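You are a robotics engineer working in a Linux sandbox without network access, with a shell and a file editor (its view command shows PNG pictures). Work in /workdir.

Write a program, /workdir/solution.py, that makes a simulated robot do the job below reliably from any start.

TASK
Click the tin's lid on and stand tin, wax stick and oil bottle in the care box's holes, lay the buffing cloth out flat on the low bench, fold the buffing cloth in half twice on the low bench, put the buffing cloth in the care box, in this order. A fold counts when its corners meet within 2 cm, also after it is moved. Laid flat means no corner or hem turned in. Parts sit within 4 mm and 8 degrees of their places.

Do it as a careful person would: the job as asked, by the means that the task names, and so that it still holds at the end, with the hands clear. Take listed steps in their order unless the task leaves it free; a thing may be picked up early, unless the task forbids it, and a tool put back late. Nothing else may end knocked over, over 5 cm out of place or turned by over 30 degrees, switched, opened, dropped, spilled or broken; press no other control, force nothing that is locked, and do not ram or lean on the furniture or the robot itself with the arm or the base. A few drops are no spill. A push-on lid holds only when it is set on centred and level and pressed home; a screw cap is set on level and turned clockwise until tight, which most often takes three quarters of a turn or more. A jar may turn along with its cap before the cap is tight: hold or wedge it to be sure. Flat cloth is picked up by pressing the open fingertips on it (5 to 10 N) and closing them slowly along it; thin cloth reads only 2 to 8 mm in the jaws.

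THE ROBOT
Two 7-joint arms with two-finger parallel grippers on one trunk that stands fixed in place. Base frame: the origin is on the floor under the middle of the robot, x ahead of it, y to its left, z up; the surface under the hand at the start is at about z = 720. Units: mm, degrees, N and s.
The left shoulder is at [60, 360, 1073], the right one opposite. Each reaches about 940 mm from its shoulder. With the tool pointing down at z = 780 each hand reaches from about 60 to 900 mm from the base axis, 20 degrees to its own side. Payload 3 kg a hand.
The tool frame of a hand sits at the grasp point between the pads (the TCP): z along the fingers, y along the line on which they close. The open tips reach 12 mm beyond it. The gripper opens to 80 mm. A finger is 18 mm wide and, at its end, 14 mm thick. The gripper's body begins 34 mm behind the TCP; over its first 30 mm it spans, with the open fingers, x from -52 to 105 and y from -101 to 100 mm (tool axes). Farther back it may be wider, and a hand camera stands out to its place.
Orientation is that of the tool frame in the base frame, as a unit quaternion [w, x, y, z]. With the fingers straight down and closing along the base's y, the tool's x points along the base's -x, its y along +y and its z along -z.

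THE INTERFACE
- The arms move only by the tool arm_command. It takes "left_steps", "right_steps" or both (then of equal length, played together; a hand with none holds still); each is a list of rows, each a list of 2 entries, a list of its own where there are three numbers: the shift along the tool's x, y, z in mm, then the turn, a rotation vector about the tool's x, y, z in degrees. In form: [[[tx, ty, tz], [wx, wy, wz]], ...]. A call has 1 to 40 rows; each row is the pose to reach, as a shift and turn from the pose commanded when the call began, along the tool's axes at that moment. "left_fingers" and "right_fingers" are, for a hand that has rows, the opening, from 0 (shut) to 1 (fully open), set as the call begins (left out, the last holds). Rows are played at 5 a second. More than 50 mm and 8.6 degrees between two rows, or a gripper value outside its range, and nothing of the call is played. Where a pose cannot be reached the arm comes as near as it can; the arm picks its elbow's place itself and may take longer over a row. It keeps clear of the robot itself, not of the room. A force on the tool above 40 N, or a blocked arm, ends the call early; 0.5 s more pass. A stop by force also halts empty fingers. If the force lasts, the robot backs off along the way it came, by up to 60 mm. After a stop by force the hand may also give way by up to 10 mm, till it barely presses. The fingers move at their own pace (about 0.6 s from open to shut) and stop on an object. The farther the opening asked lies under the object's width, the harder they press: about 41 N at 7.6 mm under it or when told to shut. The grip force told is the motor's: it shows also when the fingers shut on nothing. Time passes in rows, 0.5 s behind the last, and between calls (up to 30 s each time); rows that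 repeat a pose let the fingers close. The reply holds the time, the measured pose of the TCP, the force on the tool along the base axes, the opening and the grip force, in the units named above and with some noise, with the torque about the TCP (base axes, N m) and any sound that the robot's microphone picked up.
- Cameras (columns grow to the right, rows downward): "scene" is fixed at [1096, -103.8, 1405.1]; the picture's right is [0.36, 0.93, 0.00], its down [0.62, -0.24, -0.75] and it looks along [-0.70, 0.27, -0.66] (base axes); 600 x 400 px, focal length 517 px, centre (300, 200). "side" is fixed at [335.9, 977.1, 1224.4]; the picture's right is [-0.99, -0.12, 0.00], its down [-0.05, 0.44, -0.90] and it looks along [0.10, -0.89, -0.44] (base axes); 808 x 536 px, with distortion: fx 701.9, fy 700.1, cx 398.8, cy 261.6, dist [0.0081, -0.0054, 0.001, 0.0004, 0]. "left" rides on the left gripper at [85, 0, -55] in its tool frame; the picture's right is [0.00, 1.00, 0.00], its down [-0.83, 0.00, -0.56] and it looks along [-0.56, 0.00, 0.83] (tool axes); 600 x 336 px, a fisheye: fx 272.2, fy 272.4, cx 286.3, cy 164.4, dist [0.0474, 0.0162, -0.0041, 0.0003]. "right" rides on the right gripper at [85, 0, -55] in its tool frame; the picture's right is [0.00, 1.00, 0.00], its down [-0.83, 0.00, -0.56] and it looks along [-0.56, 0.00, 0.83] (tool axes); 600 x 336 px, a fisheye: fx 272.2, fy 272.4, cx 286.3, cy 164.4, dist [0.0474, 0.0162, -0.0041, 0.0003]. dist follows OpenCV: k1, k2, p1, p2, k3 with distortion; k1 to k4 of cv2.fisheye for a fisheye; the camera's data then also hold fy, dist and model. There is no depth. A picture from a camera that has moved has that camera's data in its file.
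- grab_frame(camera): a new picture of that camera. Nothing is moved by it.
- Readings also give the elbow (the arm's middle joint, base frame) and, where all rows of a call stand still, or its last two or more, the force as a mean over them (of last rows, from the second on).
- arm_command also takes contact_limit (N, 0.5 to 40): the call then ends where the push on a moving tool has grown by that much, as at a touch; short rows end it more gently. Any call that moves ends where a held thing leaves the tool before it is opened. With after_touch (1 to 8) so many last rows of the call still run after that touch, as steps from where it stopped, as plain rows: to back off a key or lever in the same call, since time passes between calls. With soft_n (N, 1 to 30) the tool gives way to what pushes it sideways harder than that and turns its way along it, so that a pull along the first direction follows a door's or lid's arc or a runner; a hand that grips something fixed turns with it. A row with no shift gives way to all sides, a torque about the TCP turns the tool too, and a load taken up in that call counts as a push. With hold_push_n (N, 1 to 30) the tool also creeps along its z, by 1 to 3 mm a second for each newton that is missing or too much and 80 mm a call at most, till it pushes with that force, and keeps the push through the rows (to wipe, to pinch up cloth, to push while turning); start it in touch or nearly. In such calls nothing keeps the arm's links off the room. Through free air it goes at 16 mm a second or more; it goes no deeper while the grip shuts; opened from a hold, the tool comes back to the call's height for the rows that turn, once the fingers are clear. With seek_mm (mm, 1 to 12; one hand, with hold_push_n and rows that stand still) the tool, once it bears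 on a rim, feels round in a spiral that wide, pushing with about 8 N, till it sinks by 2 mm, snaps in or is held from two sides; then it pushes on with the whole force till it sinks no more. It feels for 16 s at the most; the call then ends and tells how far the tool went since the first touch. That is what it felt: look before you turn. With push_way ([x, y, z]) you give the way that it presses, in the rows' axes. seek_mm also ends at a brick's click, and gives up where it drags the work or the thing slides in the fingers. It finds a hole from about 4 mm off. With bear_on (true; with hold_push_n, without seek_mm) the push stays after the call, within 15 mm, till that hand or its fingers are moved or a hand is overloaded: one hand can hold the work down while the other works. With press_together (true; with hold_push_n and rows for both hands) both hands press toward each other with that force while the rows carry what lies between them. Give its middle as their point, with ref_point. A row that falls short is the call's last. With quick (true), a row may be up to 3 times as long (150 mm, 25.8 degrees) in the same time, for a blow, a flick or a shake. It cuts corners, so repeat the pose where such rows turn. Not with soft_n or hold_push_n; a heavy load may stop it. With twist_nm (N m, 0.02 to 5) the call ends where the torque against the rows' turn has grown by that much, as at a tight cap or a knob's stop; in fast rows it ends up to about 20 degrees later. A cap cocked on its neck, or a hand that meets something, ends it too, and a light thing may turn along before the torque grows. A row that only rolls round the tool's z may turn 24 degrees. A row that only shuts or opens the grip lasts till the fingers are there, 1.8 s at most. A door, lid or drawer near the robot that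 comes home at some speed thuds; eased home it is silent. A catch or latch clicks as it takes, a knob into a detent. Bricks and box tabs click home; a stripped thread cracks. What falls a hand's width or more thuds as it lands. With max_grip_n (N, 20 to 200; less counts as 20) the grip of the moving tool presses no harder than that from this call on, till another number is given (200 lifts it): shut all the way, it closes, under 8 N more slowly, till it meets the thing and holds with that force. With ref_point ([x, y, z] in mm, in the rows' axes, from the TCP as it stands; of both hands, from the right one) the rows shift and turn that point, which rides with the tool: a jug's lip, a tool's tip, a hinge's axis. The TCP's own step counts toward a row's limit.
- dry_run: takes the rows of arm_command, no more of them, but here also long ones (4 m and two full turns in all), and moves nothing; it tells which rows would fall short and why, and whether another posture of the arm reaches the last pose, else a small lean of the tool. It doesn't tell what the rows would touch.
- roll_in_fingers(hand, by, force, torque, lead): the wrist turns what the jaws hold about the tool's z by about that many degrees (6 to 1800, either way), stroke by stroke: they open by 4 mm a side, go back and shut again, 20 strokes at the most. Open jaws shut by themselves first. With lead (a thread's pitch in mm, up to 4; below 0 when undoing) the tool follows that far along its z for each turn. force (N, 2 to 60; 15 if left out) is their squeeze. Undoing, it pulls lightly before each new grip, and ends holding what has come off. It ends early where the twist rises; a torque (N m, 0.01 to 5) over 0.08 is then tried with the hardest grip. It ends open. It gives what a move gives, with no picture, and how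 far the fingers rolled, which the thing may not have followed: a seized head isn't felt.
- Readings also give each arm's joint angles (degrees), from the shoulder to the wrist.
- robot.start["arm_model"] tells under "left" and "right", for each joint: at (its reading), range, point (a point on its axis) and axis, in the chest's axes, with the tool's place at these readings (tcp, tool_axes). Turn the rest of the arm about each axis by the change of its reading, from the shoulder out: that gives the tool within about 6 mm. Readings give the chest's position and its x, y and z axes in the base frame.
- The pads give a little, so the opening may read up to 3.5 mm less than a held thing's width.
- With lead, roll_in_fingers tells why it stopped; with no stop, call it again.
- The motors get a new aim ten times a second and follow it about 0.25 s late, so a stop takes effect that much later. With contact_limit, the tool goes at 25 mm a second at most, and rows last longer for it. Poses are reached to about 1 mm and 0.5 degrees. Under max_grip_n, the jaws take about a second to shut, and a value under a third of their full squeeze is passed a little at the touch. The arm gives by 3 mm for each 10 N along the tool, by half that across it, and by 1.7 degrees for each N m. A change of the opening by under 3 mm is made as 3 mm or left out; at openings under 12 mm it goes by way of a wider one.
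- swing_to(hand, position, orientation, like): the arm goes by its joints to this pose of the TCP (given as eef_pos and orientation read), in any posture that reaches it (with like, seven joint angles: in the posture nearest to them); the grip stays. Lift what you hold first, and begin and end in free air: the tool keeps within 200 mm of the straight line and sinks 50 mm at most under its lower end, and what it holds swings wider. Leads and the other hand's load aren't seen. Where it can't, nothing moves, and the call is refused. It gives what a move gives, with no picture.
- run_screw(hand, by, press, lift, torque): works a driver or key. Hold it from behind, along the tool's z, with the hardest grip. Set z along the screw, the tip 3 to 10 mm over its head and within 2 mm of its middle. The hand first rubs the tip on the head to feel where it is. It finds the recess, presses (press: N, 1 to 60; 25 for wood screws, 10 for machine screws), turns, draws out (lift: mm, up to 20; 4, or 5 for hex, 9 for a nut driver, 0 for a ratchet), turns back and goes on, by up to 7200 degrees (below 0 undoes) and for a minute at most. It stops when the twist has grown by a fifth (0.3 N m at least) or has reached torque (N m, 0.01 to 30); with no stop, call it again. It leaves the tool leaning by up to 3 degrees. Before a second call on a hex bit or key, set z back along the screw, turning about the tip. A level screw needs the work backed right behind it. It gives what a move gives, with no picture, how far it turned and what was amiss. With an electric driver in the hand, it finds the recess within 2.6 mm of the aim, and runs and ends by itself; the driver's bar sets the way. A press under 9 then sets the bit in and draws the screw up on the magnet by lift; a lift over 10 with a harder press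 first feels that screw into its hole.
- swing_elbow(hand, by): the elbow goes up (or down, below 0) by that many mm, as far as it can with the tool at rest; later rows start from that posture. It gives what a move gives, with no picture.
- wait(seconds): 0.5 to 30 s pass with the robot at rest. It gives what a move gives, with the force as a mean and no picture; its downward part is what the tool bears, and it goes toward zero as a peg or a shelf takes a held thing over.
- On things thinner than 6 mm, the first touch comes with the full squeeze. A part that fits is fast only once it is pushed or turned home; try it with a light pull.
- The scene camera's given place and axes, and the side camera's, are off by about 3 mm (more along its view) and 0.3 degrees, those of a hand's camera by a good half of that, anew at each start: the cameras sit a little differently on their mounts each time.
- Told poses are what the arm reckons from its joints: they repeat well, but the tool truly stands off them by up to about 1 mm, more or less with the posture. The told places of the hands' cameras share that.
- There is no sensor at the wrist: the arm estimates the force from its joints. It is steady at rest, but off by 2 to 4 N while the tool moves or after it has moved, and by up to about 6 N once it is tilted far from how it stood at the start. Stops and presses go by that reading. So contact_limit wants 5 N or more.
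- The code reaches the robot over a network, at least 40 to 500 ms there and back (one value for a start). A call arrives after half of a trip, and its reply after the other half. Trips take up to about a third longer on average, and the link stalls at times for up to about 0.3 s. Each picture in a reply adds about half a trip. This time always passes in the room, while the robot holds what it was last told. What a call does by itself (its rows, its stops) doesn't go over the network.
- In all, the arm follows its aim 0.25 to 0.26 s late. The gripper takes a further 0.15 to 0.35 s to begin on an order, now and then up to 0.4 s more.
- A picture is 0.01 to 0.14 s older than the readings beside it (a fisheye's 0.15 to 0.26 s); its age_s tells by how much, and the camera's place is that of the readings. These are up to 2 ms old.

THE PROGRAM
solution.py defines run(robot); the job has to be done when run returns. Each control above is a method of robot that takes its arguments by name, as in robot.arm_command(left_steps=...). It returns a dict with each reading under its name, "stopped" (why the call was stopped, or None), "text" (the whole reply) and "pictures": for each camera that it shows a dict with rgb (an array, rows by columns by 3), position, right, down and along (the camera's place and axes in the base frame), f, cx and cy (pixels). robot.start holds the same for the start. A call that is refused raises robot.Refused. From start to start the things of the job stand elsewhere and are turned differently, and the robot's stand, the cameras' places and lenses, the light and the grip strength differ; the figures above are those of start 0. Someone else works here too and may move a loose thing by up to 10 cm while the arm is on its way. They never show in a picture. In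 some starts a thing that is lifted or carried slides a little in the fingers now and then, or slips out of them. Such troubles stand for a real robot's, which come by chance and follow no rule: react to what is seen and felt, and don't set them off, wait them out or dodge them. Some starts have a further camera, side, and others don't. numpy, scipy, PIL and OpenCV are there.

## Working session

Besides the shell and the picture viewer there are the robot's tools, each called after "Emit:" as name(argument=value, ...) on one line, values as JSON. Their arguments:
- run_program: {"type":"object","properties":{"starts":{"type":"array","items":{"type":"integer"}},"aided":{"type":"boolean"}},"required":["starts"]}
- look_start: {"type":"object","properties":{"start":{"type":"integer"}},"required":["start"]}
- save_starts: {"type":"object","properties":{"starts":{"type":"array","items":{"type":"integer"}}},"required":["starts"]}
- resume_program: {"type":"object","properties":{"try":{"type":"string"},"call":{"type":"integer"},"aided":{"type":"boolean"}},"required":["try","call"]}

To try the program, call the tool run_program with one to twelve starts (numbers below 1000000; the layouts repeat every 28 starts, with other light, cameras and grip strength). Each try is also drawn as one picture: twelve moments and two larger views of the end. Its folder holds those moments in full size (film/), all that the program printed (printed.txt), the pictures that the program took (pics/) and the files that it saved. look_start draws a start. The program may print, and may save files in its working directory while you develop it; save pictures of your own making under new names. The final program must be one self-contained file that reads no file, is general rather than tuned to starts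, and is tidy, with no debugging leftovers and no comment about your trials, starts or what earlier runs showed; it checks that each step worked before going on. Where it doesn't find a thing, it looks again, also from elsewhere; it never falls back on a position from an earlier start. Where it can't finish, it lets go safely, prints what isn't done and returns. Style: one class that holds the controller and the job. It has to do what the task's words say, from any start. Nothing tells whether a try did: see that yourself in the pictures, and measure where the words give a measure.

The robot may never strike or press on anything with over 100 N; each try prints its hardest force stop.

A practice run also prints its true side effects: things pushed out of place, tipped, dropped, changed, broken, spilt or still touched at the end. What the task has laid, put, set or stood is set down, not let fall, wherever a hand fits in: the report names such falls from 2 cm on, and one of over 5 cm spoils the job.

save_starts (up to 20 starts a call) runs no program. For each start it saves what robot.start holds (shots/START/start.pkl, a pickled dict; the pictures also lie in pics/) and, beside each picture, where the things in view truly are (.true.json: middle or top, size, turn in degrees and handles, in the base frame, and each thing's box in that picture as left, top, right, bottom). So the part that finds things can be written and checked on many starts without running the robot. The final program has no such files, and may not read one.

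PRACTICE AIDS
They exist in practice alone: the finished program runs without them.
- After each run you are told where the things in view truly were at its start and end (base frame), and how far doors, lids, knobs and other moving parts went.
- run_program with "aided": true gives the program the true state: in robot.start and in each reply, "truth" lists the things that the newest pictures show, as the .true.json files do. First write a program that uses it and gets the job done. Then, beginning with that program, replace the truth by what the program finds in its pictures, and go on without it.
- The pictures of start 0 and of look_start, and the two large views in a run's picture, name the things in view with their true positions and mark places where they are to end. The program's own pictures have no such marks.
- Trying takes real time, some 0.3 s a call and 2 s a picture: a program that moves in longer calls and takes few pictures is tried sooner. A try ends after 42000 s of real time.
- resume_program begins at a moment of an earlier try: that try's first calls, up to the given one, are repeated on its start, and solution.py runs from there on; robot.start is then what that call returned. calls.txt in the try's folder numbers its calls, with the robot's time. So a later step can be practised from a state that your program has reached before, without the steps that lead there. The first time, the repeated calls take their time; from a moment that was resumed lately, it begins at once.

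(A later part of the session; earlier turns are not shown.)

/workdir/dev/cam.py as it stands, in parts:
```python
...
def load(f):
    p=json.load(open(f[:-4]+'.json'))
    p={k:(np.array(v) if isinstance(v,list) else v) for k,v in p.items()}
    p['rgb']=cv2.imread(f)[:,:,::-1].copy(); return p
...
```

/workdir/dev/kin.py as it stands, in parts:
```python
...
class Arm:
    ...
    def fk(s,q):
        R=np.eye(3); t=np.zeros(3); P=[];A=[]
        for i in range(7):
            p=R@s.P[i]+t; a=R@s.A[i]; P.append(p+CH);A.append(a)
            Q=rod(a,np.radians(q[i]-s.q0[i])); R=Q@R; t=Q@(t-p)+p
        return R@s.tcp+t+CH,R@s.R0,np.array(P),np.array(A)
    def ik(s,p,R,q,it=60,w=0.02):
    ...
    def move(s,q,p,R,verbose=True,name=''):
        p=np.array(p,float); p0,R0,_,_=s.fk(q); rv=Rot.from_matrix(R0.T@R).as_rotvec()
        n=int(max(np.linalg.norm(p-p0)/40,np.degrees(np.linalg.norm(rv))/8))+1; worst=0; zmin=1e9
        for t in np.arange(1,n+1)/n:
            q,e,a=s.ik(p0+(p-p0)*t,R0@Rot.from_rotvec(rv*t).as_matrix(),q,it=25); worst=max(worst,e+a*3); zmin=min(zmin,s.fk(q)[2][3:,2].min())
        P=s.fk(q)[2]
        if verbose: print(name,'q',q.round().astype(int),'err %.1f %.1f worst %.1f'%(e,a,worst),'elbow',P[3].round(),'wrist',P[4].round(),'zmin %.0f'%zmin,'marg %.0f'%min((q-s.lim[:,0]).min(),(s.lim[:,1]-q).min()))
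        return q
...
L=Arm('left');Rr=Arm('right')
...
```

```bash
cd /workdir; cat > dev/base1.py <<'E'
import time
import numpy as np, cv2
from scipy.spatial.transform import Rotation as Rot

DOWN = np.diag([-1.0, 1.0, -1.0])
CAM = np.array([85, 0, -55.0])
T0 = time.time()
def log(*a):
    with open('log.txt', 'a') as f: print(*a, file=f)
def rz(d): return Rot.from_euler('z', d, degrees=True).as_matrix()
def ry(d): return Rot.from_euler('y', d, degrees=True).as_matrix()
def rx(d): return Rot.from_euler('x', d, degrees=True).as_matrix()
def q2m(q): return Rot.from_quat([q[1], q[2], q[3], q[0]]).as_matrix()
def m2q(m):
    x, y, z, w = Rot.from_matrix(m).as_quat(); return [float(w), float(x), float(y), float(z)]
def unit(v): return np.asarray(v, float) / np.linalg.norm(v)
def ang(a, b): return np.degrees(Rot.from_matrix(a.T @ b).magnitude())
def aim(az, dip, roll=0):
    """tool pointing to azimuth az, dip below level, camera on top"""
    return rz(az) @ ry(dip - 90) @ rz(180) @ DOWN @ rz(roll)
def project(p, X):
    X = np.asarray(X, float); c = (X - p['position']) @ np.array([p['right'], p['down'], p['along']]).T
    if p.get('model') == 'fisheye':
        r = np.hypot(c[..., 0], c[..., 1]) + 1e-9; t = np.arctan2(r, c[..., 2]); k = p['dist']
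        s = t * (1 + k[0] * t**2 + k[1] * t**4 + k[2] * t**6 + k[3] * t**8) / r
    else: s = 1 / c[..., 2]
    return np.stack([p['cx'] + p['f'] * c[..., 0] * s, p['cy'] + p.get('fy', p['f']) * c[..., 1] * s], -1)
def ortho(p, x0, x1, y0, y1, z, res=1.0):
    xs = np.arange(x0, x1, res); ys = np.arange(y0, y1, res)
    X = np.stack(list(np.meshgrid(xs, ys, indexing='ij')) + [np.full((len(xs), len(ys)), z)], -1)
    uv = project(p, X).astype(np.float32)
    return cv2.remap(p['rgb'], uv[..., 0], uv[..., 1], cv2.INTER_LINEAR)
def blue(rgb):
    hsv = cv2.cvtColor(rgb, cv2.COLOR_RGB2HSV)
    m = ((hsv[..., 0] > 90) & (hsv[..., 0] < 115) & (hsv[..., 1] > 55)).astype(np.uint8)
    m = cv2.morphologyEx(m, cv2.MORPH_OPEN, np.ones((3, 3), np.uint8))
    n, lab, st, _ = cv2.connectedComponentsWithStats(m)
    return (lab == 1 + np.argmax(st[1:, 4])).astype(np.uint8) if n > 1 else m

class Ctl:
    def __init__(s, robot):
        s.robot = robot; s.last = robot.start; s.truth = robot.start.get('truth'); s.n = 0
        s.cmd = {h: s.pose(h) for h in ('left', 'right')}
    def pose(s, h):
        return np.array(s.last[h + '_eef_pos'], float), q2m(s.last[h + '_orientation'])
    def force(s, h): return np.array(s.last[h + '_contact_force'])
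    def rows(s, h, path):
        p0, r0 = s.cmd[h]
        return [[(r0.T @ (p - p0)).tolist(), Rot.from_matrix(r0.T @ r).as_rotvec(degrees=True).tolist()] for p, r in path]
    def go(s, *legs, step=45, turn=8.0, fingers=None, hold=0, **kw):
        hands = sorted({h for l in legs for h in l})
        at = {h: s.cmd[h] for h in hands}; paths = {h: [] for h in hands}
        for l in legs:
            to = {h: (at[h][0] if l.get(h, at[h])[0] is None else np.array(l.get(h, at[h])[0], float), at[h][1] if l.get(h, at[h])[1] is None else l.get(h, at[h])[1]) for h in hands}
            n = max([1] + [int(np.ceil(max(np.linalg.norm(to[h][0] - at[h][0]) / step, ang(at[h][1], to[h][1]) / turn))) for h in hands])
            for h in hands:
                (p0, r0), (p, r) = at[h], to[h]; rv = Rot.from_matrix(r0.T @ r).as_rotvec()
                paths[h] += [(p0 + (p - p0) * t, r0 @ Rot.from_rotvec(rv * t).as_matrix()) for t in np.arange(1, n + 1) / n]
            at = to
        for h in hands: paths[h] += [at[h]] * hold
        return s.play(paths, fingers, **kw)
    def play(s, paths, fingers=None, **kw):
        n = len(next(iter(paths.values())))
        for i in range(0, n, 40):
            a = {h + '_steps': s.rows(h, p[i:i + 40]) for h, p in paths.items()}
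            for h, f in (fingers or {}).items(): a[h + '_fingers'] = f
            t = time.time()
            s.last = s.robot.arm_command(**a, **kw); s.n += 1; s.truth = s.last.get('truth')
            for h, p in paths.items():
                s.cmd[h] = p[min(i + 39, n - 1)]
                pm, rm = s.pose(h)
                err = pm - s.cmd[h][0]; ea = ang(rm, s.cmd[h][1])
                log(f'  #{s.n} {h[0]} t={s.last["clock"]} rt={time.time()-t:.0f} n={n} at {pm.round()} err {err.round(1)} {ea:.1f} F {s.last[h+"_contact_force"]} op {s.last[h+"_opening"]} g {s.last[h+"_grasp_force"]} J {np.round(s.last[h+"_joint angles"]).astype(int).tolist()} {s.last["stopped"] or ""} {s.last.get("sound", "")}')
                if s.last['stopped'] or 'hold_push_n' in kw:
                    f = s.force(h); s.cmd[h] = pm - 0.3 * rm[:, 2] * (f @ rm[:, 2]), rm
                elif (np.linalg.norm(err) > 1.5 or ea > 0.7) and np.linalg.norm(s.force(h)) < 5: s.cmd[h] = pm, rm
            if s.last['stopped']: break
        return s.last
    def grab(s, cam, note=''):
        r = s.robot.grab_frame(camera=cam); s.n += 1
        s.truth = r.get('truth')
        log(f'  #{s.n} grab {cam} {note}'); s.corners()
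        p = r['pictures'][cam]
        if note:
            import pickle
            pickle.dump({'pic': p, 'truth': s.truth, 'last': {k: v for k, v in s.last.items() if k not in ('pictures', 'text', 'arm_model')}}, open(f'p{s.n:03d}_{note}.pkl', 'wb'))
        return p
    def look_pose(s, cam_pos, yaw=0, pitch=34):
        R = rz(yaw) @ ry(pitch) @ DOWN
        return np.array(cam_pos, float) - R @ CAM, R
    def thing(s, name):
        for t in s.truth or []:
            if t['name'] == name and 'centre' in t: return t
    def corners(s):
        t = s.thing('buffing cloth')
        if t: log('    cloth', np.array(t['own_corners']).astype(int).tolist(), 'top', t['top_z'], 'open', t['lies_open']); return np.array(t['own_corners'])
    def still(s, hs, n, f=None, **kw):
        hs = [hs] if isinstance(hs, str) else hs
        return s.play({h: [s.cmd[h]] * n for h in hs}, None if f is None else {h: f for h in hs}, **kw)
    def pinch(s, goals, opening=40, push=7, z0=720, **kw):
        hs = list(goals)
        s.go({h: ([xy[0], xy[1], 830], R) for h, (xy, R) in goals.items()}, {h: ([xy[0], xy[1], z0 + 12 + 8], R) for h, (xy, R) in goals.items()}, fingers={h: opening / 80 for h in hs})
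        s.still(hs, 4, hold_push_n=push)
        s.still(hs, 2, 0, hold_push_n=push, **kw)
    def outline(s, box, note='top', at=None):
        at = at if at is not None else [box[0] + 40, box[1] + 490, 1130]
        p0, r0 = s.cmd['left']
        s.go({'left': ([p0[0], p0[1], max(p0[2], 850)], None)}, {'left': s.look_pose(at)}, fingers={'left': 1.0}, hold=1)
        p = s.grab('left', note)
        m = blue(ortho(p, 200, 960, box[1] + 150, box[1] + 850, 724))
        c = max(cv2.findContours(m, cv2.RETR_EXTERNAL, cv2.CHAIN_APPROX_NONE)[0], key=len)[:, 0, ::-1] + np.array([200, box[1] + 150.])
        return c, np.argwhere(m) + np.array([200, box[1] + 150.])
def close_along(v, near=0):
    a = np.degrees(np.arctan2(v[1], v[0])) - 90
    a = (a - near + 90) % 180 - 90 + near
    return rz(a) @ DOWN
E
cat > dev/t3.py <<'E'
def run(robot):
    c = Ctl(robot)
    box = np.array(c.thing('care box')['centre'])
    var = int(round(robot.start['left_eef_pos'][0] * 10)) % 2
    log('var', var)
    yc = box[1] + 500
    ct, pts = c.outline(box)
    mid = pts.mean(0); d = np.linalg.norm(ct - mid, axis=1) - 1000 * (ct[:, 1] < box[1] + 400)
    e = ct[np.argmax(d)]; u = unit(pts[np.linalg.norm(pts - e, axis=1) < 50].mean(0) - e)
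    c.pinch({'left': (e + 18 * u, close_along([u[1], -u[0]], -20))}, opening=50)
    p = c.cmd['left'][0]
    c.go({'left': (p + [0, 0, 150], None)}, {'left': ([box[0] + 290, yc, 1200], rz(0) @ ry(-20) @ DOWN)}, {'left': ([box[0] + 270, yc, 1100], None)}, {'left': ([box[0] - 130, yc, 750], DOWN)})
    c.still('left', 2, 1)
    rel = c.cmd['left'][0][:2]
    ct, pts = c.outline(box, 'tail')
    e = ct[np.argmax(np.linalg.norm(ct - rel, axis=1))]; u = unit(pts[np.linalg.norm(pts - e, axis=1) < 40].mean(0) - e)
    log('tail', e, u)
    c.pinch({'left': (e + 20 * u, close_along([u[1], -u[0]] if var else u, -20))}, opening=44)
    c.grab('left', 'grip')
    p = c.cmd['left'][0]
    H = np.array([500, min(yc, 380), 1260.])
    az = 75; dv = rz(az) @ [1, 0, 0]
    view = (H + [0, 0, -290] - 200 * dv, aim(az, -15))
    c.go({'left': (p + [-30, 0, 150], None)}, {'left': (H, rz(-150) @ DOWN) if False else (H, rz(-90) @ DOWN), 'right': (view[0] - 100 * dv + [0, 0, 60], aim(az, 30))}, {'right': view}, hold=2)
    best = []
    for yaw in (-90, -45, 0, 45, 90):
        if yaw != -90: c.go({'left': (H, rz(yaw) @ DOWN)}, hold=1)
        c.grab('right', 'hang'); K = c.corners()
    order = np.argsort(-K[:, 2]); A = K[order[0]]
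    B = max(K[order[1:3]], key=lambda k: np.linalg.norm(k[:2] - H[:2]))
    a = np.degrees(np.arctan2(B[1] - H[1], B[0] - H[0])); yaw = (90 + (az + 180 - a) + 170) % 360 - 170
    yaw = float(np.clip(yaw, -170, 110)); ib = int(np.argmin(np.linalg.norm(K - B, axis=1)))
    c.go({'left': (H, rz((yaw + 90) / 2) @ DOWN)}, {'left': (H, rz(yaw) @ DOWN)}, hold=3)
    c.grab('right', 'hang'); B = c.corners()[ib]
    G = B + 12 * dv + [0, 0, 10]
    c.go({'right': (G - 90 * dv, aim(az, -10))}, fingers={'right': 0.6}); c.grab('right', 'pre')
    c.go({'right': (G, None)}, step=25); c.grab('right', 'at')
    c.still('right', 4, 0); c.grab('right', 'shut')
    x0 = box[0] + 200; S = 320; yr = box[1] + 330
    ly = (yaw + 90) % 180 - 90
    Rl = rz(yaw - ly + (90 if ly > 0 else -90) if -170 <= yaw - ly + (90 if ly > 0 else -90) <= 110 else -90) @ DOWN
    c.go({'right': ([x0 - 100, yr, 1120], aim(60, 40)), 'left': ([x0 - 100, yr + S - 30, 1150], Rl)}, {'right': ([x0, yr, 1090], aim(55, 40)), 'left': ([x0, yr + S, 1090], Rl)}, step=30, hold=2)
    c.grab('scene', 'sheet'); c.grab('right', 'sheet')
    c.go({'right': ([x0 - 20, yr, 1040], aim(55, 42)), 'left': ([x0 - 20, yr + S, 1040], Rl)}, {'right': ([x0 - 350, yr, 750], aim(80, 65)), 'left': ([x0 - 350, yr + S, 750], Rl)}, step=30)
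    c.still(['left', 'right'], 2, 0.5)
    c.go({'right': ([x0 - 360, yr - 20, 850], None), 'left': ([x0 - 360, yr + S + 20, 850], None)}, {'right': ([400, 0, 1050], None)})
    c.outline(box, 'flat')
E
cat dev/base1.py dev/t3.py > solution.py; python3 -c "
from solution import *
print(aim(90,0).round(2), aim(90,90).round(2))"
```

```text
[[ 0.  1.  0.]
 [ 0. -0.  1.]
 [ 1. -0. -0.]] [[ 0.  1.  0.]
 [ 1. -0.  0.]
 [ 0.  0. -1.]]
```

```bash
cd /workdir; cat > dev/k2.py <<'E'
import sys; sys.path.insert(0,'/workdir/dev')
from kin import *
from base1 import aim
q=Rr.q0
q=Rr.move(q,[500,0,1100],rz(110)@DOWN); q=Rr.move(q,[500,0,1100],rz(220)@DOWN); q0=q
for az in (55,75):
  q=q0
  print('az',az)
  q=Rr.move(q,[430,90,1030],aim(az,30)); q=Rr.move(q,[450,190,970],aim(az,-15)); q=Rr.move(q,[490,340,930],aim(az,-10))
  q=Rr.move(q,[560,340,1120],aim(60,40)); q=Rr.move(q,[660,320,1090],aim(50,40)); q=Rr.move(q,[325,320,745],aim(70,60)); q=Rr.move(q,[500,320,735],aim(60,60))
  q=q0
  q=Rr.move(q,[430,90,1030],aim(az,30)); q=Rr.move(q,[450,100,970],aim(az,-15)); q=Rr.move(q,[490,200,930],aim(az,-10))
  q=Rr.move(q,[560,120,1120],aim(60,40)); q=Rr.move(q,[660,120,1090],aim(50,40)); q=Rr.move(q,[300,120,745],aim(70,60)); q=Rr.move(q,[650,120,735],aim(60,60))
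print('left')
q=L.q0
for p,R in (([740,520,1200],ry(-20)@DOWN),([790,520,1200],ry(-20)@DOWN),([320,320,750],DOWN),([300,400,735],DOWN),([280,450,735],rz(90)@DOWN),([280,650,735],rz(90)@DOWN),([500,380,1260],DOWN),([500,380,1400],DOWN),([700,650,1090],rz(90)@DOWN),([800,650,735],rz(90)@DOWN)):
    q=L.move(q,p,R,name=str(p))
E
python3 dev/k2.py
```

```text
 q [ 25   2  14 111  -1  66 -70] err 0.0 0.0 worst 0.0 elbow [ 136. -302. 1385.] wrist [ 432.  -56. 1307.] zmin 1166 marg 63
 q [  23    2   16  111   -1   66 -180] err 0.0 0.0 worst 0.0 elbow [ 136. -302. 1385.] wrist [ 432.  -56. 1307.] zmin 1200 marg 29
az 55
 q [ 164  -19 -109  147   14  -33 -208] err 4.9 2.4 worst 12.0 elbow [ 207. -321. 1362.] wrist [ 274.  -67. 1070.] zmin 1070 marg 0
 q [ 164  -87 -119  116  -49  -33 -209] err 93.1 34.2 worst 207.3 elbow [ 385. -379. 1049.] wrist [393. -36. 857.] zmin 857 marg 0
 q [ 164  -99 -113   91  -52  -33 -209] err 321.9 17.4 worst 374.1 elbow [ 376. -372.  991.] wrist [522. -45. 830.] zmin 829 marg 0
 q [ 164  -81  -82   85 -109   53 -144] err 252.4 18.7 worst 347.6 elbow [ 381. -367. 1132.] wrist [ 588.  -41. 1201.] zmin 871 marg 0
 q [ 164  -82  -86   75 -113   51 -141] err 281.7 19.8 worst 341.3 elbow [ 383. -367. 1122.] wrist [ 646.  -80. 1174.] zmin 1122 marg 0
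 q [ 164  -99 -103  105 -129   58 -133] err 237.1 17.3 worst 289.2 elbow [ 379. -368. 1004.] wrist [453.   8. 917.] zmin 855 marg 0
 q [ 164  -99 -102   86 -122   52 -141] err 270.8 18.5 worst 326.2 elbow [ 380. -368. 1007.] wrist [572. -39. 913.] zmin 854 marg 0
 q [ 164  -19 -109  147   14  -33 -208] err 4.9 2.4 worst 12.0 elbow [ 207. -321. 1362.] wrist [ 274.  -67. 1070.] zmin 1070 marg 0
 q [ 161  -78 -124  132  -51  -33 -209] err 97.4 43.9 worst 230.8 elbow [ 383. -399. 1096.] wrist [332. -84. 867.] zmin 867 marg 0
 q [ 164  -94 -119  106  -53  -33 -209] err 109.4 25.0 worst 184.4 elbow [ 380. -377. 1010.] wrist [434. -35. 824.] zmin 824 marg 0
 q [ 160  -21 -114  120  -11    4 -194] err 0.1 0.0 worst 28.6 elbow [ 223. -340. 1355.] wrist [ 435.  -54. 1188.] zmin 878 marg 4
 q [ 161  -50 -111   97  -76   22 -148] err 0.1 0.0 worst 0.1 elbow [ 332. -374. 1253.] wrist [ 563.  -68. 1166.] zmin 1154 marg 3
 q [ 160  -87 -115  131 -131   49 -123] err 0.0 0.0 worst 0.1 elbow [ 384. -396. 1057.] wrist [320. -41. 900.] zmin 832 marg 4
 q [ 164  -99 -106   82 -105   43 -166] err 27.0 1.9 worst 32.6 elbow [ 378. -369. 1000.] wrist [590. -63. 876.] zmin 823 marg 0
az 75
 q [ 147  -33 -104  145  -24  -22 -203] err 0.0 0.0 worst 0.1 elbow [ 263. -395. 1326.] wrist [ 340. -114. 1063.] zmin 1063 marg 6
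 q [ 164  -99 -112  109  -74  -33 -209] err 38.7 7.5 worst 68.5 elbow [ 376. -371.  992.] wrist [408.  -5. 854.] zmin 854 marg 0
 q [ 164  -99 -110   90  -68  -33 -209] err 296.5 14.6 worst 340.2 elbow [ 377. -370.  996.] wrist [535. -39. 855.] zmin 855 marg 0
 q [ 164  -81  -83   84 -109   52 -143] err 251.9 18.9 worst 332.1 elbow [ 380. -367. 1135.] wrist [ 588.  -40. 1203.] zmin 897 marg 0
 q [ 164  -83  -85   75 -113   52 -141] err 282.5 20.0 worst 342.5 elbow [ 383. -367. 1120.] wrist [ 646.  -80. 1174.] zmin 1120 marg 0
 q [ 164  -99 -103  105 -129   58 -133] err 237.1 17.3 worst 289.2 elbow [ 379. -368. 1004.] wrist [453.   8. 917.] zmin 855 marg 0
 q [ 164  -99 -102   86 -122   52 -141] err 270.8 18.5 worst 326.2 elbow [ 380. -368. 1007.] wrist [572. -39. 913.] zmin 854 marg 0
 q [ 147  -33 -104  145  -24  -22 -203] err 0.0 0.0 worst 0.1 elbow [ 263. -395. 1326.] wrist [ 340. -114. 1063.] zmin 1063 marg 6
 q [ 152  -99 -116  122  -80  -33 -209] err 10.4 8.7 worst 68.8 elbow [ 365. -440.  987.] wrist [382. -74. 847.] zmin 847 marg 0
 q [ 164  -99 -114  102  -73  -33 -209] err 69.8 2.5 worst 77.1 elbow [ 376. -372.  990.] wrist [449. -20. 833.] zmin 833 marg 0
 q [ 160  -21 -114  120  -12    4 -193] err 0.1 0.0 worst 24.2 elbow [ 224. -341. 1355.] wrist [ 436.  -55. 1187.] zmin 885 marg 4
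 q [ 161  -50 -111   97  -76   22 -148] err 0.1 0.0 worst 0.1 elbow [ 332. -374. 1253.] wrist [ 563.  -68. 1166.] zmin 1154 marg 3
 q [ 160  -87 -115  131 -131   49 -123] err 0.0 0.0 worst 0.1 elbow [ 384. -396. 1057.] wrist [320. -41. 900.] zmin 832 marg 4
 q [ 164  -99 -106   82 -105   43 -166] err 27.0 1.9 worst 32.6 elbow [ 378. -369. 1000.] wrist [590. -63. 876.] zmin 823 marg 0
left
[740, 520, 1200] q [-13  14  -2  88   6  59 -17] err 0.0 0.0 worst 0.0 elbow [ 210.  397. 1361.] wrist [ 590.  495. 1366.] zmin 1148 marg 82
[790, 520, 1200] q [-12  24  -1  73   6  64 -15] err 0.0 0.0 worst 0.0 elbow [ 259.  405. 1328.] wrist [ 639.  497. 1365.] zmin 1294 marg 67
[320, 320, 750] q [ 18  18 -16 173 -24 -12  27] err 0.0 0.0 worst 0.1 elbow [ 233.  326. 1348.] wrist [242. 360. 957.] zmin 850 marg 1
[300, 400, 735] q [ 15  28 -34 172 -45 -22  27] err 0.0 0.0 worst 0.1 elbow [ 273.  349. 1320.] wrist [222. 441. 942.] zmin 835 marg 2
[280, 450, 735] q [  3  28 -34 173 -44 -23 104] err 0.1 0.0 worst 0.1 elbow [ 272.  394. 1319.] wrist [195. 471. 942.] zmin 835 marg 1
[280, 650, 735] q [-71  26   7 153 -56   3  80] err 0.0 0.0 worst 0.0 elbow [ 136.  556. 1323.] wrist [193. 635. 942.] zmin 835 marg 21
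[500, 380, 1260] q [-59 -31  42 112  20  92 -21] err 0.0 0.0 worst 0.1 elbow [  52.  238. 1376.] wrist [ 418.  348. 1467.] zmin 868 marg 62
[500, 380, 1400] q [-63 -18  45  81  14 112 -15] err 0.0 0.0 worst 0.0 elbow [  93.  295. 1391.] wrist [ 415.  358. 1607.] zmin 1380 marg 67
[700, 650, 1090] q [-55  35  44  75 -24  79  78] err 0.0 0.0 worst 0.0 elbow [ 238.  516. 1297.] wrist [ 614.  631. 1297.] zmin 1190 marg 41
[800, 650, 735] q [-30  86  28  29 -30  68  74] err 0.1 0.0 worst 0.1 elbow [ 357.  484. 1020.] wrist [715. 626. 942.] zmin 835 marg 13
```

```bash
cd /workdir; cat > dev/t3.py <<'E'
def cam_dir(c_az, lean_az=0, lean=0):
    """tool down, camera toward azimuth c_az, tips leaning toward lean_az"""
    return rz(lean_az) @ ry(-lean) @ rz(-lean_az) @ rz(c_az - 180) @ DOWN

def stretch_lay(c, box, dist, yl=None, feel=True, Rl=None):
    yr = box[1] + 325
    x0 = min(770, 60 + np.sqrt(900**2 - (yr + 360)**2))
    Rl = cam_dir(90) if Rl is None else Rl
    Rr_hi = aim(65, 42, 180); Rr_lo = cam_dir(270, 90, 15)
    c.go({'right': ([x0, yr, 1090], Rr_hi), 'left': ([x0, yr + dist - (25 if feel else 0), 1090], Rl)}, step=40, hold=1)
    if feel:
        c.go({'left': ([x0, yr + dist + 30, 1090], None)}, step=5, contact_limit=5); c.corners()
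        dist = c.pose('left')[0][1] - yr - 8
    c.grab('scene', 'sheet')
    c.go({'right': ([x0 - 15, yr, 1040], Rr_hi), 'left': ([x0 - 15, yr + dist, 1040], Rl)}, {'right': ([x0 - 345, yr, 742], Rr_lo), 'left': ([x0 - 345, yr + dist, 742], Rl)}, step=30)
    c.corners()

def run(robot):
    c = Ctl(robot)
    box = np.array(c.thing('care box')['centre'])
    var = int(round(robot.start['left_eef_pos'][0] * 10)) % 2
    log('var', var)
    ct, pts = c.outline(box)
    mid = pts.mean(0); d = np.linalg.norm(ct - mid, axis=1) - 1000 * (ct[:, 1] < box[1] + 400)
    e = ct[np.argmax(d)]; u = unit(pts[np.linalg.norm(pts - e, axis=1) < 50].mean(0) - e)
    c.pinch({'left': (e + 18 * u, close_along([u[1], -u[0]], -60))}, opening=50)
    p = c.cmd['left'][0]
    H = np.array([480, min(box[1] + 470, 360), 1400.]); az = 80; dv = rz(az) @ [1, 0, 0]
    c.go({'left': (p + [0, 0, 150], None)}, {'left': (H, cam_dir(90)), 'right': ([H[0] - 50, H[1] - 300, 1130], aim(az, 35, 180))}, hold=2)
    c.grab('right', 'hang'); K = c.corners(); ia = np.argmin(K[:, 2]); A = K[ia]
    H[2] += np.clip(980 - A[2], -100, 60); L = c.pose('left')[0][2] - A[2]; A[2] = H[2] - L
    c.go({'left': (H, None), 'right': (A - 110 * dv + [0, 0, 14], aim(az, 0, 180))}, fingers={'right': 1}, hold=2)
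    c.grab('right', 'pre'); A = c.corners()[ia]
    c.go({'right': (A + 3 * dv + [0, 0, 14], None)}, step=30); c.grab('right', 'at')
    c.still('right', 3, 0); c.grab('right', 'shut')
    stretch_lay(c, box, L - 20)
    c.still('left', 2, 1)
    ct, pts = c.outline(box, 'flap', [box[0] + 40, box[1] + 540, 1130]); K = c.corners()
    cand = [K[(ia + 1) % 4], K[(ia + 3) % 4]]
    dd = [np.linalg.norm(ct - k[:2], axis=1).min() for k in cand]; log('dist to outline', dd)
    B = cand[int(np.argmin(dd))][:2]; A = K[ia][:2]
    t = unit(B - A); n = np.array([-t[1], t[0]])
    near = pts[np.linalg.norm(pts - B, axis=1) < 40].mean(0) - B
    n *= np.sign(n @ near)
    u = unit(near)
    if var: c.pinch({'left': (B - 14 * t + 12 * n, cam_dir(np.degrees(np.arctan2(t[1], t[0]))))}, opening=34)
    else: c.pinch({'left': (B + 24 * u, cam_dir(np.degrees(np.arctan2(-u[1], -u[0]))))}, opening=44)
    c.grab('left', 'grip')
    pl, pr = c.cmd['left'][0], c.cmd['right'][0]
    c.go({'left': (pl + [-20, -10, 120], None), 'right': (pr + [20, 0, 120], None)})
    stretch_lay(c, box, 305)
    c.grab('left', 'laid'); c.grab('right', 'laid')
    c.still(['left', 'right'], 2, 0.5)
    pl, pr = c.cmd['left'][0], c.cmd['right'][0]
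    c.go({'right': (pr + [-15, -10, 90], None), 'left': (pl + [-15, 10, 90], None)}, {'right': ([400, box[1] + 100, 1000], cam_dir(270))})
    c.outline(box, 'flat')
E
cat dev/base1.py dev/t3.py > solution.py
cat > dev/fake.py <<'E'
import sys,pickle,json,glob,copy; sys.path.insert(0,'/workdir/dev')
import numpy as np
from kin import L,Rr,Rot
class Fake:
    class Refused(Exception): pass
    def __init__(s,n):
        s.start=pickle.load(open(f'/workdir/shots/{n}/start.pkl','rb'))
        th={}
        for f in glob.glob(f'/workdir/shots/{n}/pics/*.true.json'):
            for t in json.load(open(f))['things']: th[t['name']+str('top' in t)]=t
        s.start['truth']=list(th.values())
        s.arm={'left':L,'right':Rr}; s.q={h:np.array(s.start[h+'_joint angles']) for h in s.arm}
        s.c={h:s.arm[h].fk(s.q[h])[:2] for h in s.arm}; s.t=0; s.op={h:80 for h in s.arm}
    def reply(s):
        r=dict(s.start); r['clock']=round(s.t,1); r['pictures']={}
        for h in s.arm:
            p,R,_,_=s.arm[h].fk(s.q[h]); x,y,z,w=Rot.from_matrix(R).as_quat()
            r[h+'_eef_pos']=p.tolist(); r[h+'_orientation']=[w,x,y,z]; r[h+'_joint angles']=s.q[h].tolist(); r[h+'_opening']=s.op[h]
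        return r
    def arm_command(s,**k):
        for h in s.arm:
            if h+'_fingers' in k: s.op[h]=max(3,80*k[h+'_fingers'])
            if h+'_steps' in k:
                p0,R0=s.c[h]; rows=k[h+'_steps']; assert len(rows)<=40
                worst=0
                for t,w in rows:
                    p=p0+R0@np.array(t); R=R0@Rot.from_rotvec(w,degrees=True).as_matrix()
                    assert np.linalg.norm(p-s.c[h][0])<=50.01 and np.degrees(Rot.from_matrix(R.T@s.c[h][1]).magnitude())<=24
                    s.c[h]=(p,R); s.q[h],e,a=s.arm[h].ik(p,R,s.q[h],it=25); worst=max(worst,e+3*a)
                if worst>2: print('short',h,round(worst),s.c[h][0].round(),s.q[h].round())
                s.c[h]=s.arm[h].fk(s.q[h])[:2]
        s.t+=len(rows)/5+0.7
        return s.reply()
    def grab_frame(s,camera):
        s.t+=0.3
        p=dict(s.start['pictures'][camera]); return {'pictures':{camera:p},'truth':s.start['truth']}
E
mkdir -p dev/tmp; cd dev/tmp; cat > ../f3.py <<'E'
import sys; sys.path[:0]=['/workdir','/workdir/dev']
from fake import *
import solution
for n in (2,5):
    f=Fake(n); print('start',n)
    cl=[t for t in f.start['truth'] if t['name']=='buffing cloth'][0]
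    box=[t for t in f.start['truth'] if t['name']=='care box' and 'centre' in t][0]['centre']
    cl['own_corners']=[[480,min(box[1]+470,360),1000],[580,box[1]+540,1100],[480,300,1150],[480,300,1200]]
    solution.run(f); print(f.t)
E
rm -f log.txt; python3 ../f3.py; grep -v cloth log.txt | cut -c1-170 | head -60
```

```text
start 2
60.29999999999999
start 5
60.29999999999999
var 1
  #1 l t=2.1 rt=0 n=7 at [ 580.  510. 1037.] err [0.3 0.3 0.1] 0.1 F [0.0, 0.0, 0.0] op 80.0 g 0.2 J [-18, 22, 6, 92, -9, 100, -11]  
  #2 grab left top
  #3 l t=4.5 rt=0 n=7 at [602. 454. 740.] err [0.4 0.2 0.1] 0.1 F [0.0, 0.0, 0.0] op 50.0 g 0.2 J [-18, 36, 7, 124, -12, 21, -18]  
  #4 l t=6.0 rt=0 n=4 at [602. 454. 740.] err [0.4 0.2 0.1] 0.1 F [0.0, 0.0, 0.0] op 50.0 g 0.2 J [-18, 36, 7, 124, -12, 21, -18]  
  #5 l t=7.1 rt=0 n=2 at [602. 454. 740.] err [0. 0. 0.] 0.0 F [0.0, 0.0, 0.0] op 3 g 0.2 J [-18, 37, 7, 124, -12, 21, -18]  
  #6 l t=11.4 rt=0 n=18 at [ 480.  360. 1400.] err [ 0. -0. -0.] 0.0 F [0.0, 0.0, 0.0] op 3 g 0.2 J [-17, -15, 13, 85, 4, 110, -93]  
  #6 r t=11.4 rt=0 n=18 at [ 430.   60. 1130.] err [-0.5 -0.2 -0. ] 0.1 F [0.0, 0.0, 0.0] op 80 g 0.1 J [39, -13, 8, 137, 79, 29, -97]  
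  #7 grab right hang
  #8 l t=14.0 rt=0 n=8 at [ 480.  360. 1380.] err [ 0. -0. -0.] 0.0 F [0.0, 0.0, 0.0] op 3 g 0.2 J [-17, -17, 13, 90, 4, 107, -94]  
  #8 r t=14.0 rt=0 n=8 at [460. 251. 994.] err [-0.9 -0.2 -0.1] 0.1 F [0.0, 0.0, 0.0] op 80 g 0.1 J [43, 28, 9, 112, 143, 53, -160]  
  #9 grab right pre
  #10 r t=15.8 rt=0 n=4 at [ 479.  363. 1014.] err [-1.1 -0.1 -0.1] 0.1 F [0.0, 0.0, 0.0] op 80 g 0.1 J [49, 42, 11, 84, 142, 40, -156]  
  #11 grab right at
  #12 r t=17.4 rt=0 n=3 at [ 479.  363. 1014.] err [-1.1 -0.1 -0.1] 0.1 F [0.0, 0.0, 0.0] op 3 g 0.1 J [48, 42, 11, 84, 141, 39, -157]  
  #13 grab right shut
  #14 l t=21.0 rt=0 n=13 at [ 619.  700. 1090.] err [ 0. -0.  0.] 0.0 F [0.0, 0.0, 0.0] op 3 g 0.2 J [-29, 18, -2, 91, 1, 70, -122]  
  #14 r t=21.0 rt=0 n=13 at [ 618.  345. 1090.] err [-1.   0.1 -0.2] 0.1 F [0.0, 0.0, 0.0] op 3 g 0.1 J [64, 54, -23, 53, 48, 33, -39]  
  #15 l t=23.9 rt=0 n=11 at [ 619.  755. 1090.] err [ 0. -0.  0.] 0.0 F [0.0, 0.0, 0.0] op 3 g 0.2 J [-33, 24, -3, 82, 1, 73, -126]  
  #16 grab scene sheet
  #17 l t=28.3 rt=0 n=17 at [274. 747. 742.] err [0. 0. 0.] 0.0 F [0.0, 0.0, 0.0] op 3 g 0.2 J [-56, 27, -3, 144, 9, 9, -158]  
  #17 r t=28.3 rt=0 n=17 at [273. 344. 742.] err [-1.3 -0.6  0. ] 0.1 F [0.0, 0.0, 0.0] op 3 g 0.1 J [89, 58, -18, 86, 41, 28, -44]  
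  #18 l t=29.4 rt=0 n=2 at [274. 747. 742.] err [0. 0. 0.] 0.0 F [0.0, 0.0, 0.0] op 80 g 0.2 J [-56, 27, -3, 145, 9, 9, -158]  
  #19 l t=33.3 rt=0 n=16 at [ 580.  560. 1037.] err [ 0.  0. -0.] 0.0 F [0.0, 0.0, 0.0] op 80.0 g 0.2 J [-20, 24, 3, 88, -11, 100, -15]  
  #20 grab left flap
dist to outline [np.float64(20.248456731316587), np.float64(113.75851616472501)]
  #21 l t=37.7 rt=0 n=17 at [563. 553. 740.] err [ 0.  0. -0.] 0.0 F [0.0, 0.0, 0.0] op 34.0 g 0.2 J [-37, 36, 13, 125, -23, 21, -121]  
  #22 l t=39.2 rt=0 n=4 at [563. 553. 740.] err [ 0.  0. -0.] 0.0 F [0.0, 0.0, 0.0] op 34.0 g 0.2 J [-37, 36, 13, 125, -23, 21, -121]  
  #23 l t=40.3 rt=0 n=2 at [563. 553. 740.] err [ 0. -0.  0.] 0.0 F [0.0, 0.0, 0.0] op 3 g 0.2 J [-37, 36, 13, 125, -23, 21, -121]  
  #24 grab left grip
  #25 l t=41.9 rt=0 n=3 at [543. 543. 860.] err [ 0. -0. -0.] 0.0 F [0.0, 0.0, 0.0] op 3 g 0.2 J [-45, 17, 23, 134, -13, 31, -128]  
  #25 r t=41.9 rt=0 n=3 at [293. 344. 862.] err [-1.2 -0.5  0. ] 0.1 F [0.0, 0.0, 0.0] op 3 g 0.1 J [91, 46, -24, 90, 36, 37, -41]  
  #26 l t=44.8 rt=0 n=11 at [ 619.  625. 1090.] err [ 0. -0. -0.] 0.0 F [0.0, 0.0, 0.0] op 3 g 0.2 J [-46, 12, 22, 101, -5, 68, -112]  
  #26 r t=44.8 rt=0 n=11 at [ 618.  345. 1090.] err [-1.   0.1 -0.2] 0.1 F [0.0, 0.0, 0.0] op 3 g 0.1 J [64, 54, -24, 53, 49, 33, -39]  
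  #27 l t=47.7 rt=0 n=11 at [ 619.  680. 1090.] err [ 0. -0.  0.] 0.0 F [0.0, 0.0, 0.0] op 3 g 0.2 J [-48, 17, 21, 94, -6, 70, -116]  
  #28 grab scene sheet
  #29 l t=52.1 rt=0 n=17 at [274. 672. 742.] err [0. 0. 0.] 0.0 F [0.0, 0.0, 0.0] op 3 g 0.2 J [-61, 23, 1, 155, -18, 2, -132]  
  #29 r t=52.1 rt=0 n=17 at [273. 344. 742.] err [-1.3 -0.6  0. ] 0.1 F [0.0, 0.0, 0.0] op 3 g 0.1 J [89, 58, -18, 86, 41, 28, -44]  
  #30 grab left laid
  #31 grab right laid
  #32 l t=53.8 rt=0 n=2 at [274. 672. 742.] err [0. 0. 0.] 0.0 F [0.0, 0.0, 0.0] op 40.0 g 0.2 J [-61, 23, 1, 155, -18, 2, -132]  
  #32 r t=53.8 rt=0 n=2 at [273. 344. 742.] err [-1.3 -0.6  0. ] 0.1 F [0.0, 0.0, 0.0] op 40.0 g 0.1 J [89, 58, -18, 86, 41, 28, -44]  
  #33 l t=56.5 rt=0 n=10 at [259. 682. 832.] err [0. 0. 0.] 0.0 F [0.0, 0.0, 0.0] op 40.0 g 0.2 J [-78, 4, 18, 160, -4, 17, -145]  
  #33 r t=56.5 rt=0 n=10 at [ 399.  120. 1000.] err [-0.6 -0.3 -0. ] 0.1 F [0.0, 0.0, 0.0] op 40.0 g 0.1 J [95, 15, -43, 115, 12, 55, -44]  
  #34 l t=60.0 rt=0 n=14 at [ 580.  510. 1037.] err [ 0.  0. -0.] 0.0 F [0.0, 0.0, 0.0] op 80.0 g 0.2 J [-49, 28, 44, 91, -21, 103, -1]  
  #35 grab left flat
var 0
  #1 l t=2.1 rt=0 n=7 at [ 530.  310. 1036.] err [-0.  -0.  -0.6] 0.0 F [0.0, 0.0, 0.0] op 80.0 g 0.1 J [2, 10, 3, 108, 2, 95, 5]  
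  #2 grab left top
  #3 l t=6.5 rt=0 n=17 at [549. 395. 739.] err [-0.1 -0.3 -0.7] 0.0 F [0.0, 0.0, 0.0] op 50.0 g 0.1 J [-11, 31, 5, 135, -11, 14, -106]  
  #4 l t=8.0 rt=0 n=4 at [549. 395. 739.] err [-0.1 -0.3 -0.7] 0.0 F [0.0, 0.0, 0.0] op 50.0 g 0.1 J [-11, 31, 5, 135, -11, 14, -106]  
  #5 l t=9.1 rt=0 n=2 at [549. 395. 739.] err [0. 0. 0.] 0.0 F [0.0, 0.0, 0.0] op 3 g 0.1 J [-11, 31, 5, 135, -11, 14, -106]  
  #6 l t=13.4 rt=0 n=18 at [ 480.  290. 1400.] err [ 0. -0. -0.] 0.0 F [0.0, 0.0, 0.0] op 3 g 0.1 J [-15, -15, 19, 84, 5, 110, -85]  
  #6 r t=13.4 rt=0 n=18 at [ 430.  -10. 1130.] err [-0.1  0.2  0.4] 0.1 F [0.0, 0.0, 0.0] op 80 g 0.0 J [73, -26, -30, 146, 61, 22, -91]  
  #7 grab right hang
  #8 l t=16.0 rt=0 n=8 at [ 480.  290. 1380.] err [ 0. -0. -0.] 0.0 F [0.0, 0.0, 0.0] op 3 g 0.1 J [-15, -17, 18, 89, 5, 107, -86]  
  #8 r t=16.0 rt=0 n=8 at [461. 182. 994.] err [0.2 0.2 0.4] 0.1 F [0.0, 0.0, 0.0] op 80 g 0.0 J [86, 26, -42, 126, 147, 70, -148]  
  #9 grab right pre
  #10 r t=17.8 rt=0 n=4 at [ 481.  293. 1014.] err [0.2 0.2 0.4] 0.1 F [0.0, 0.0, 0.0] op 80 g 0.0 J [83, 37, -35, 103, 151, 58, -142]  
  #11 grab right at
```

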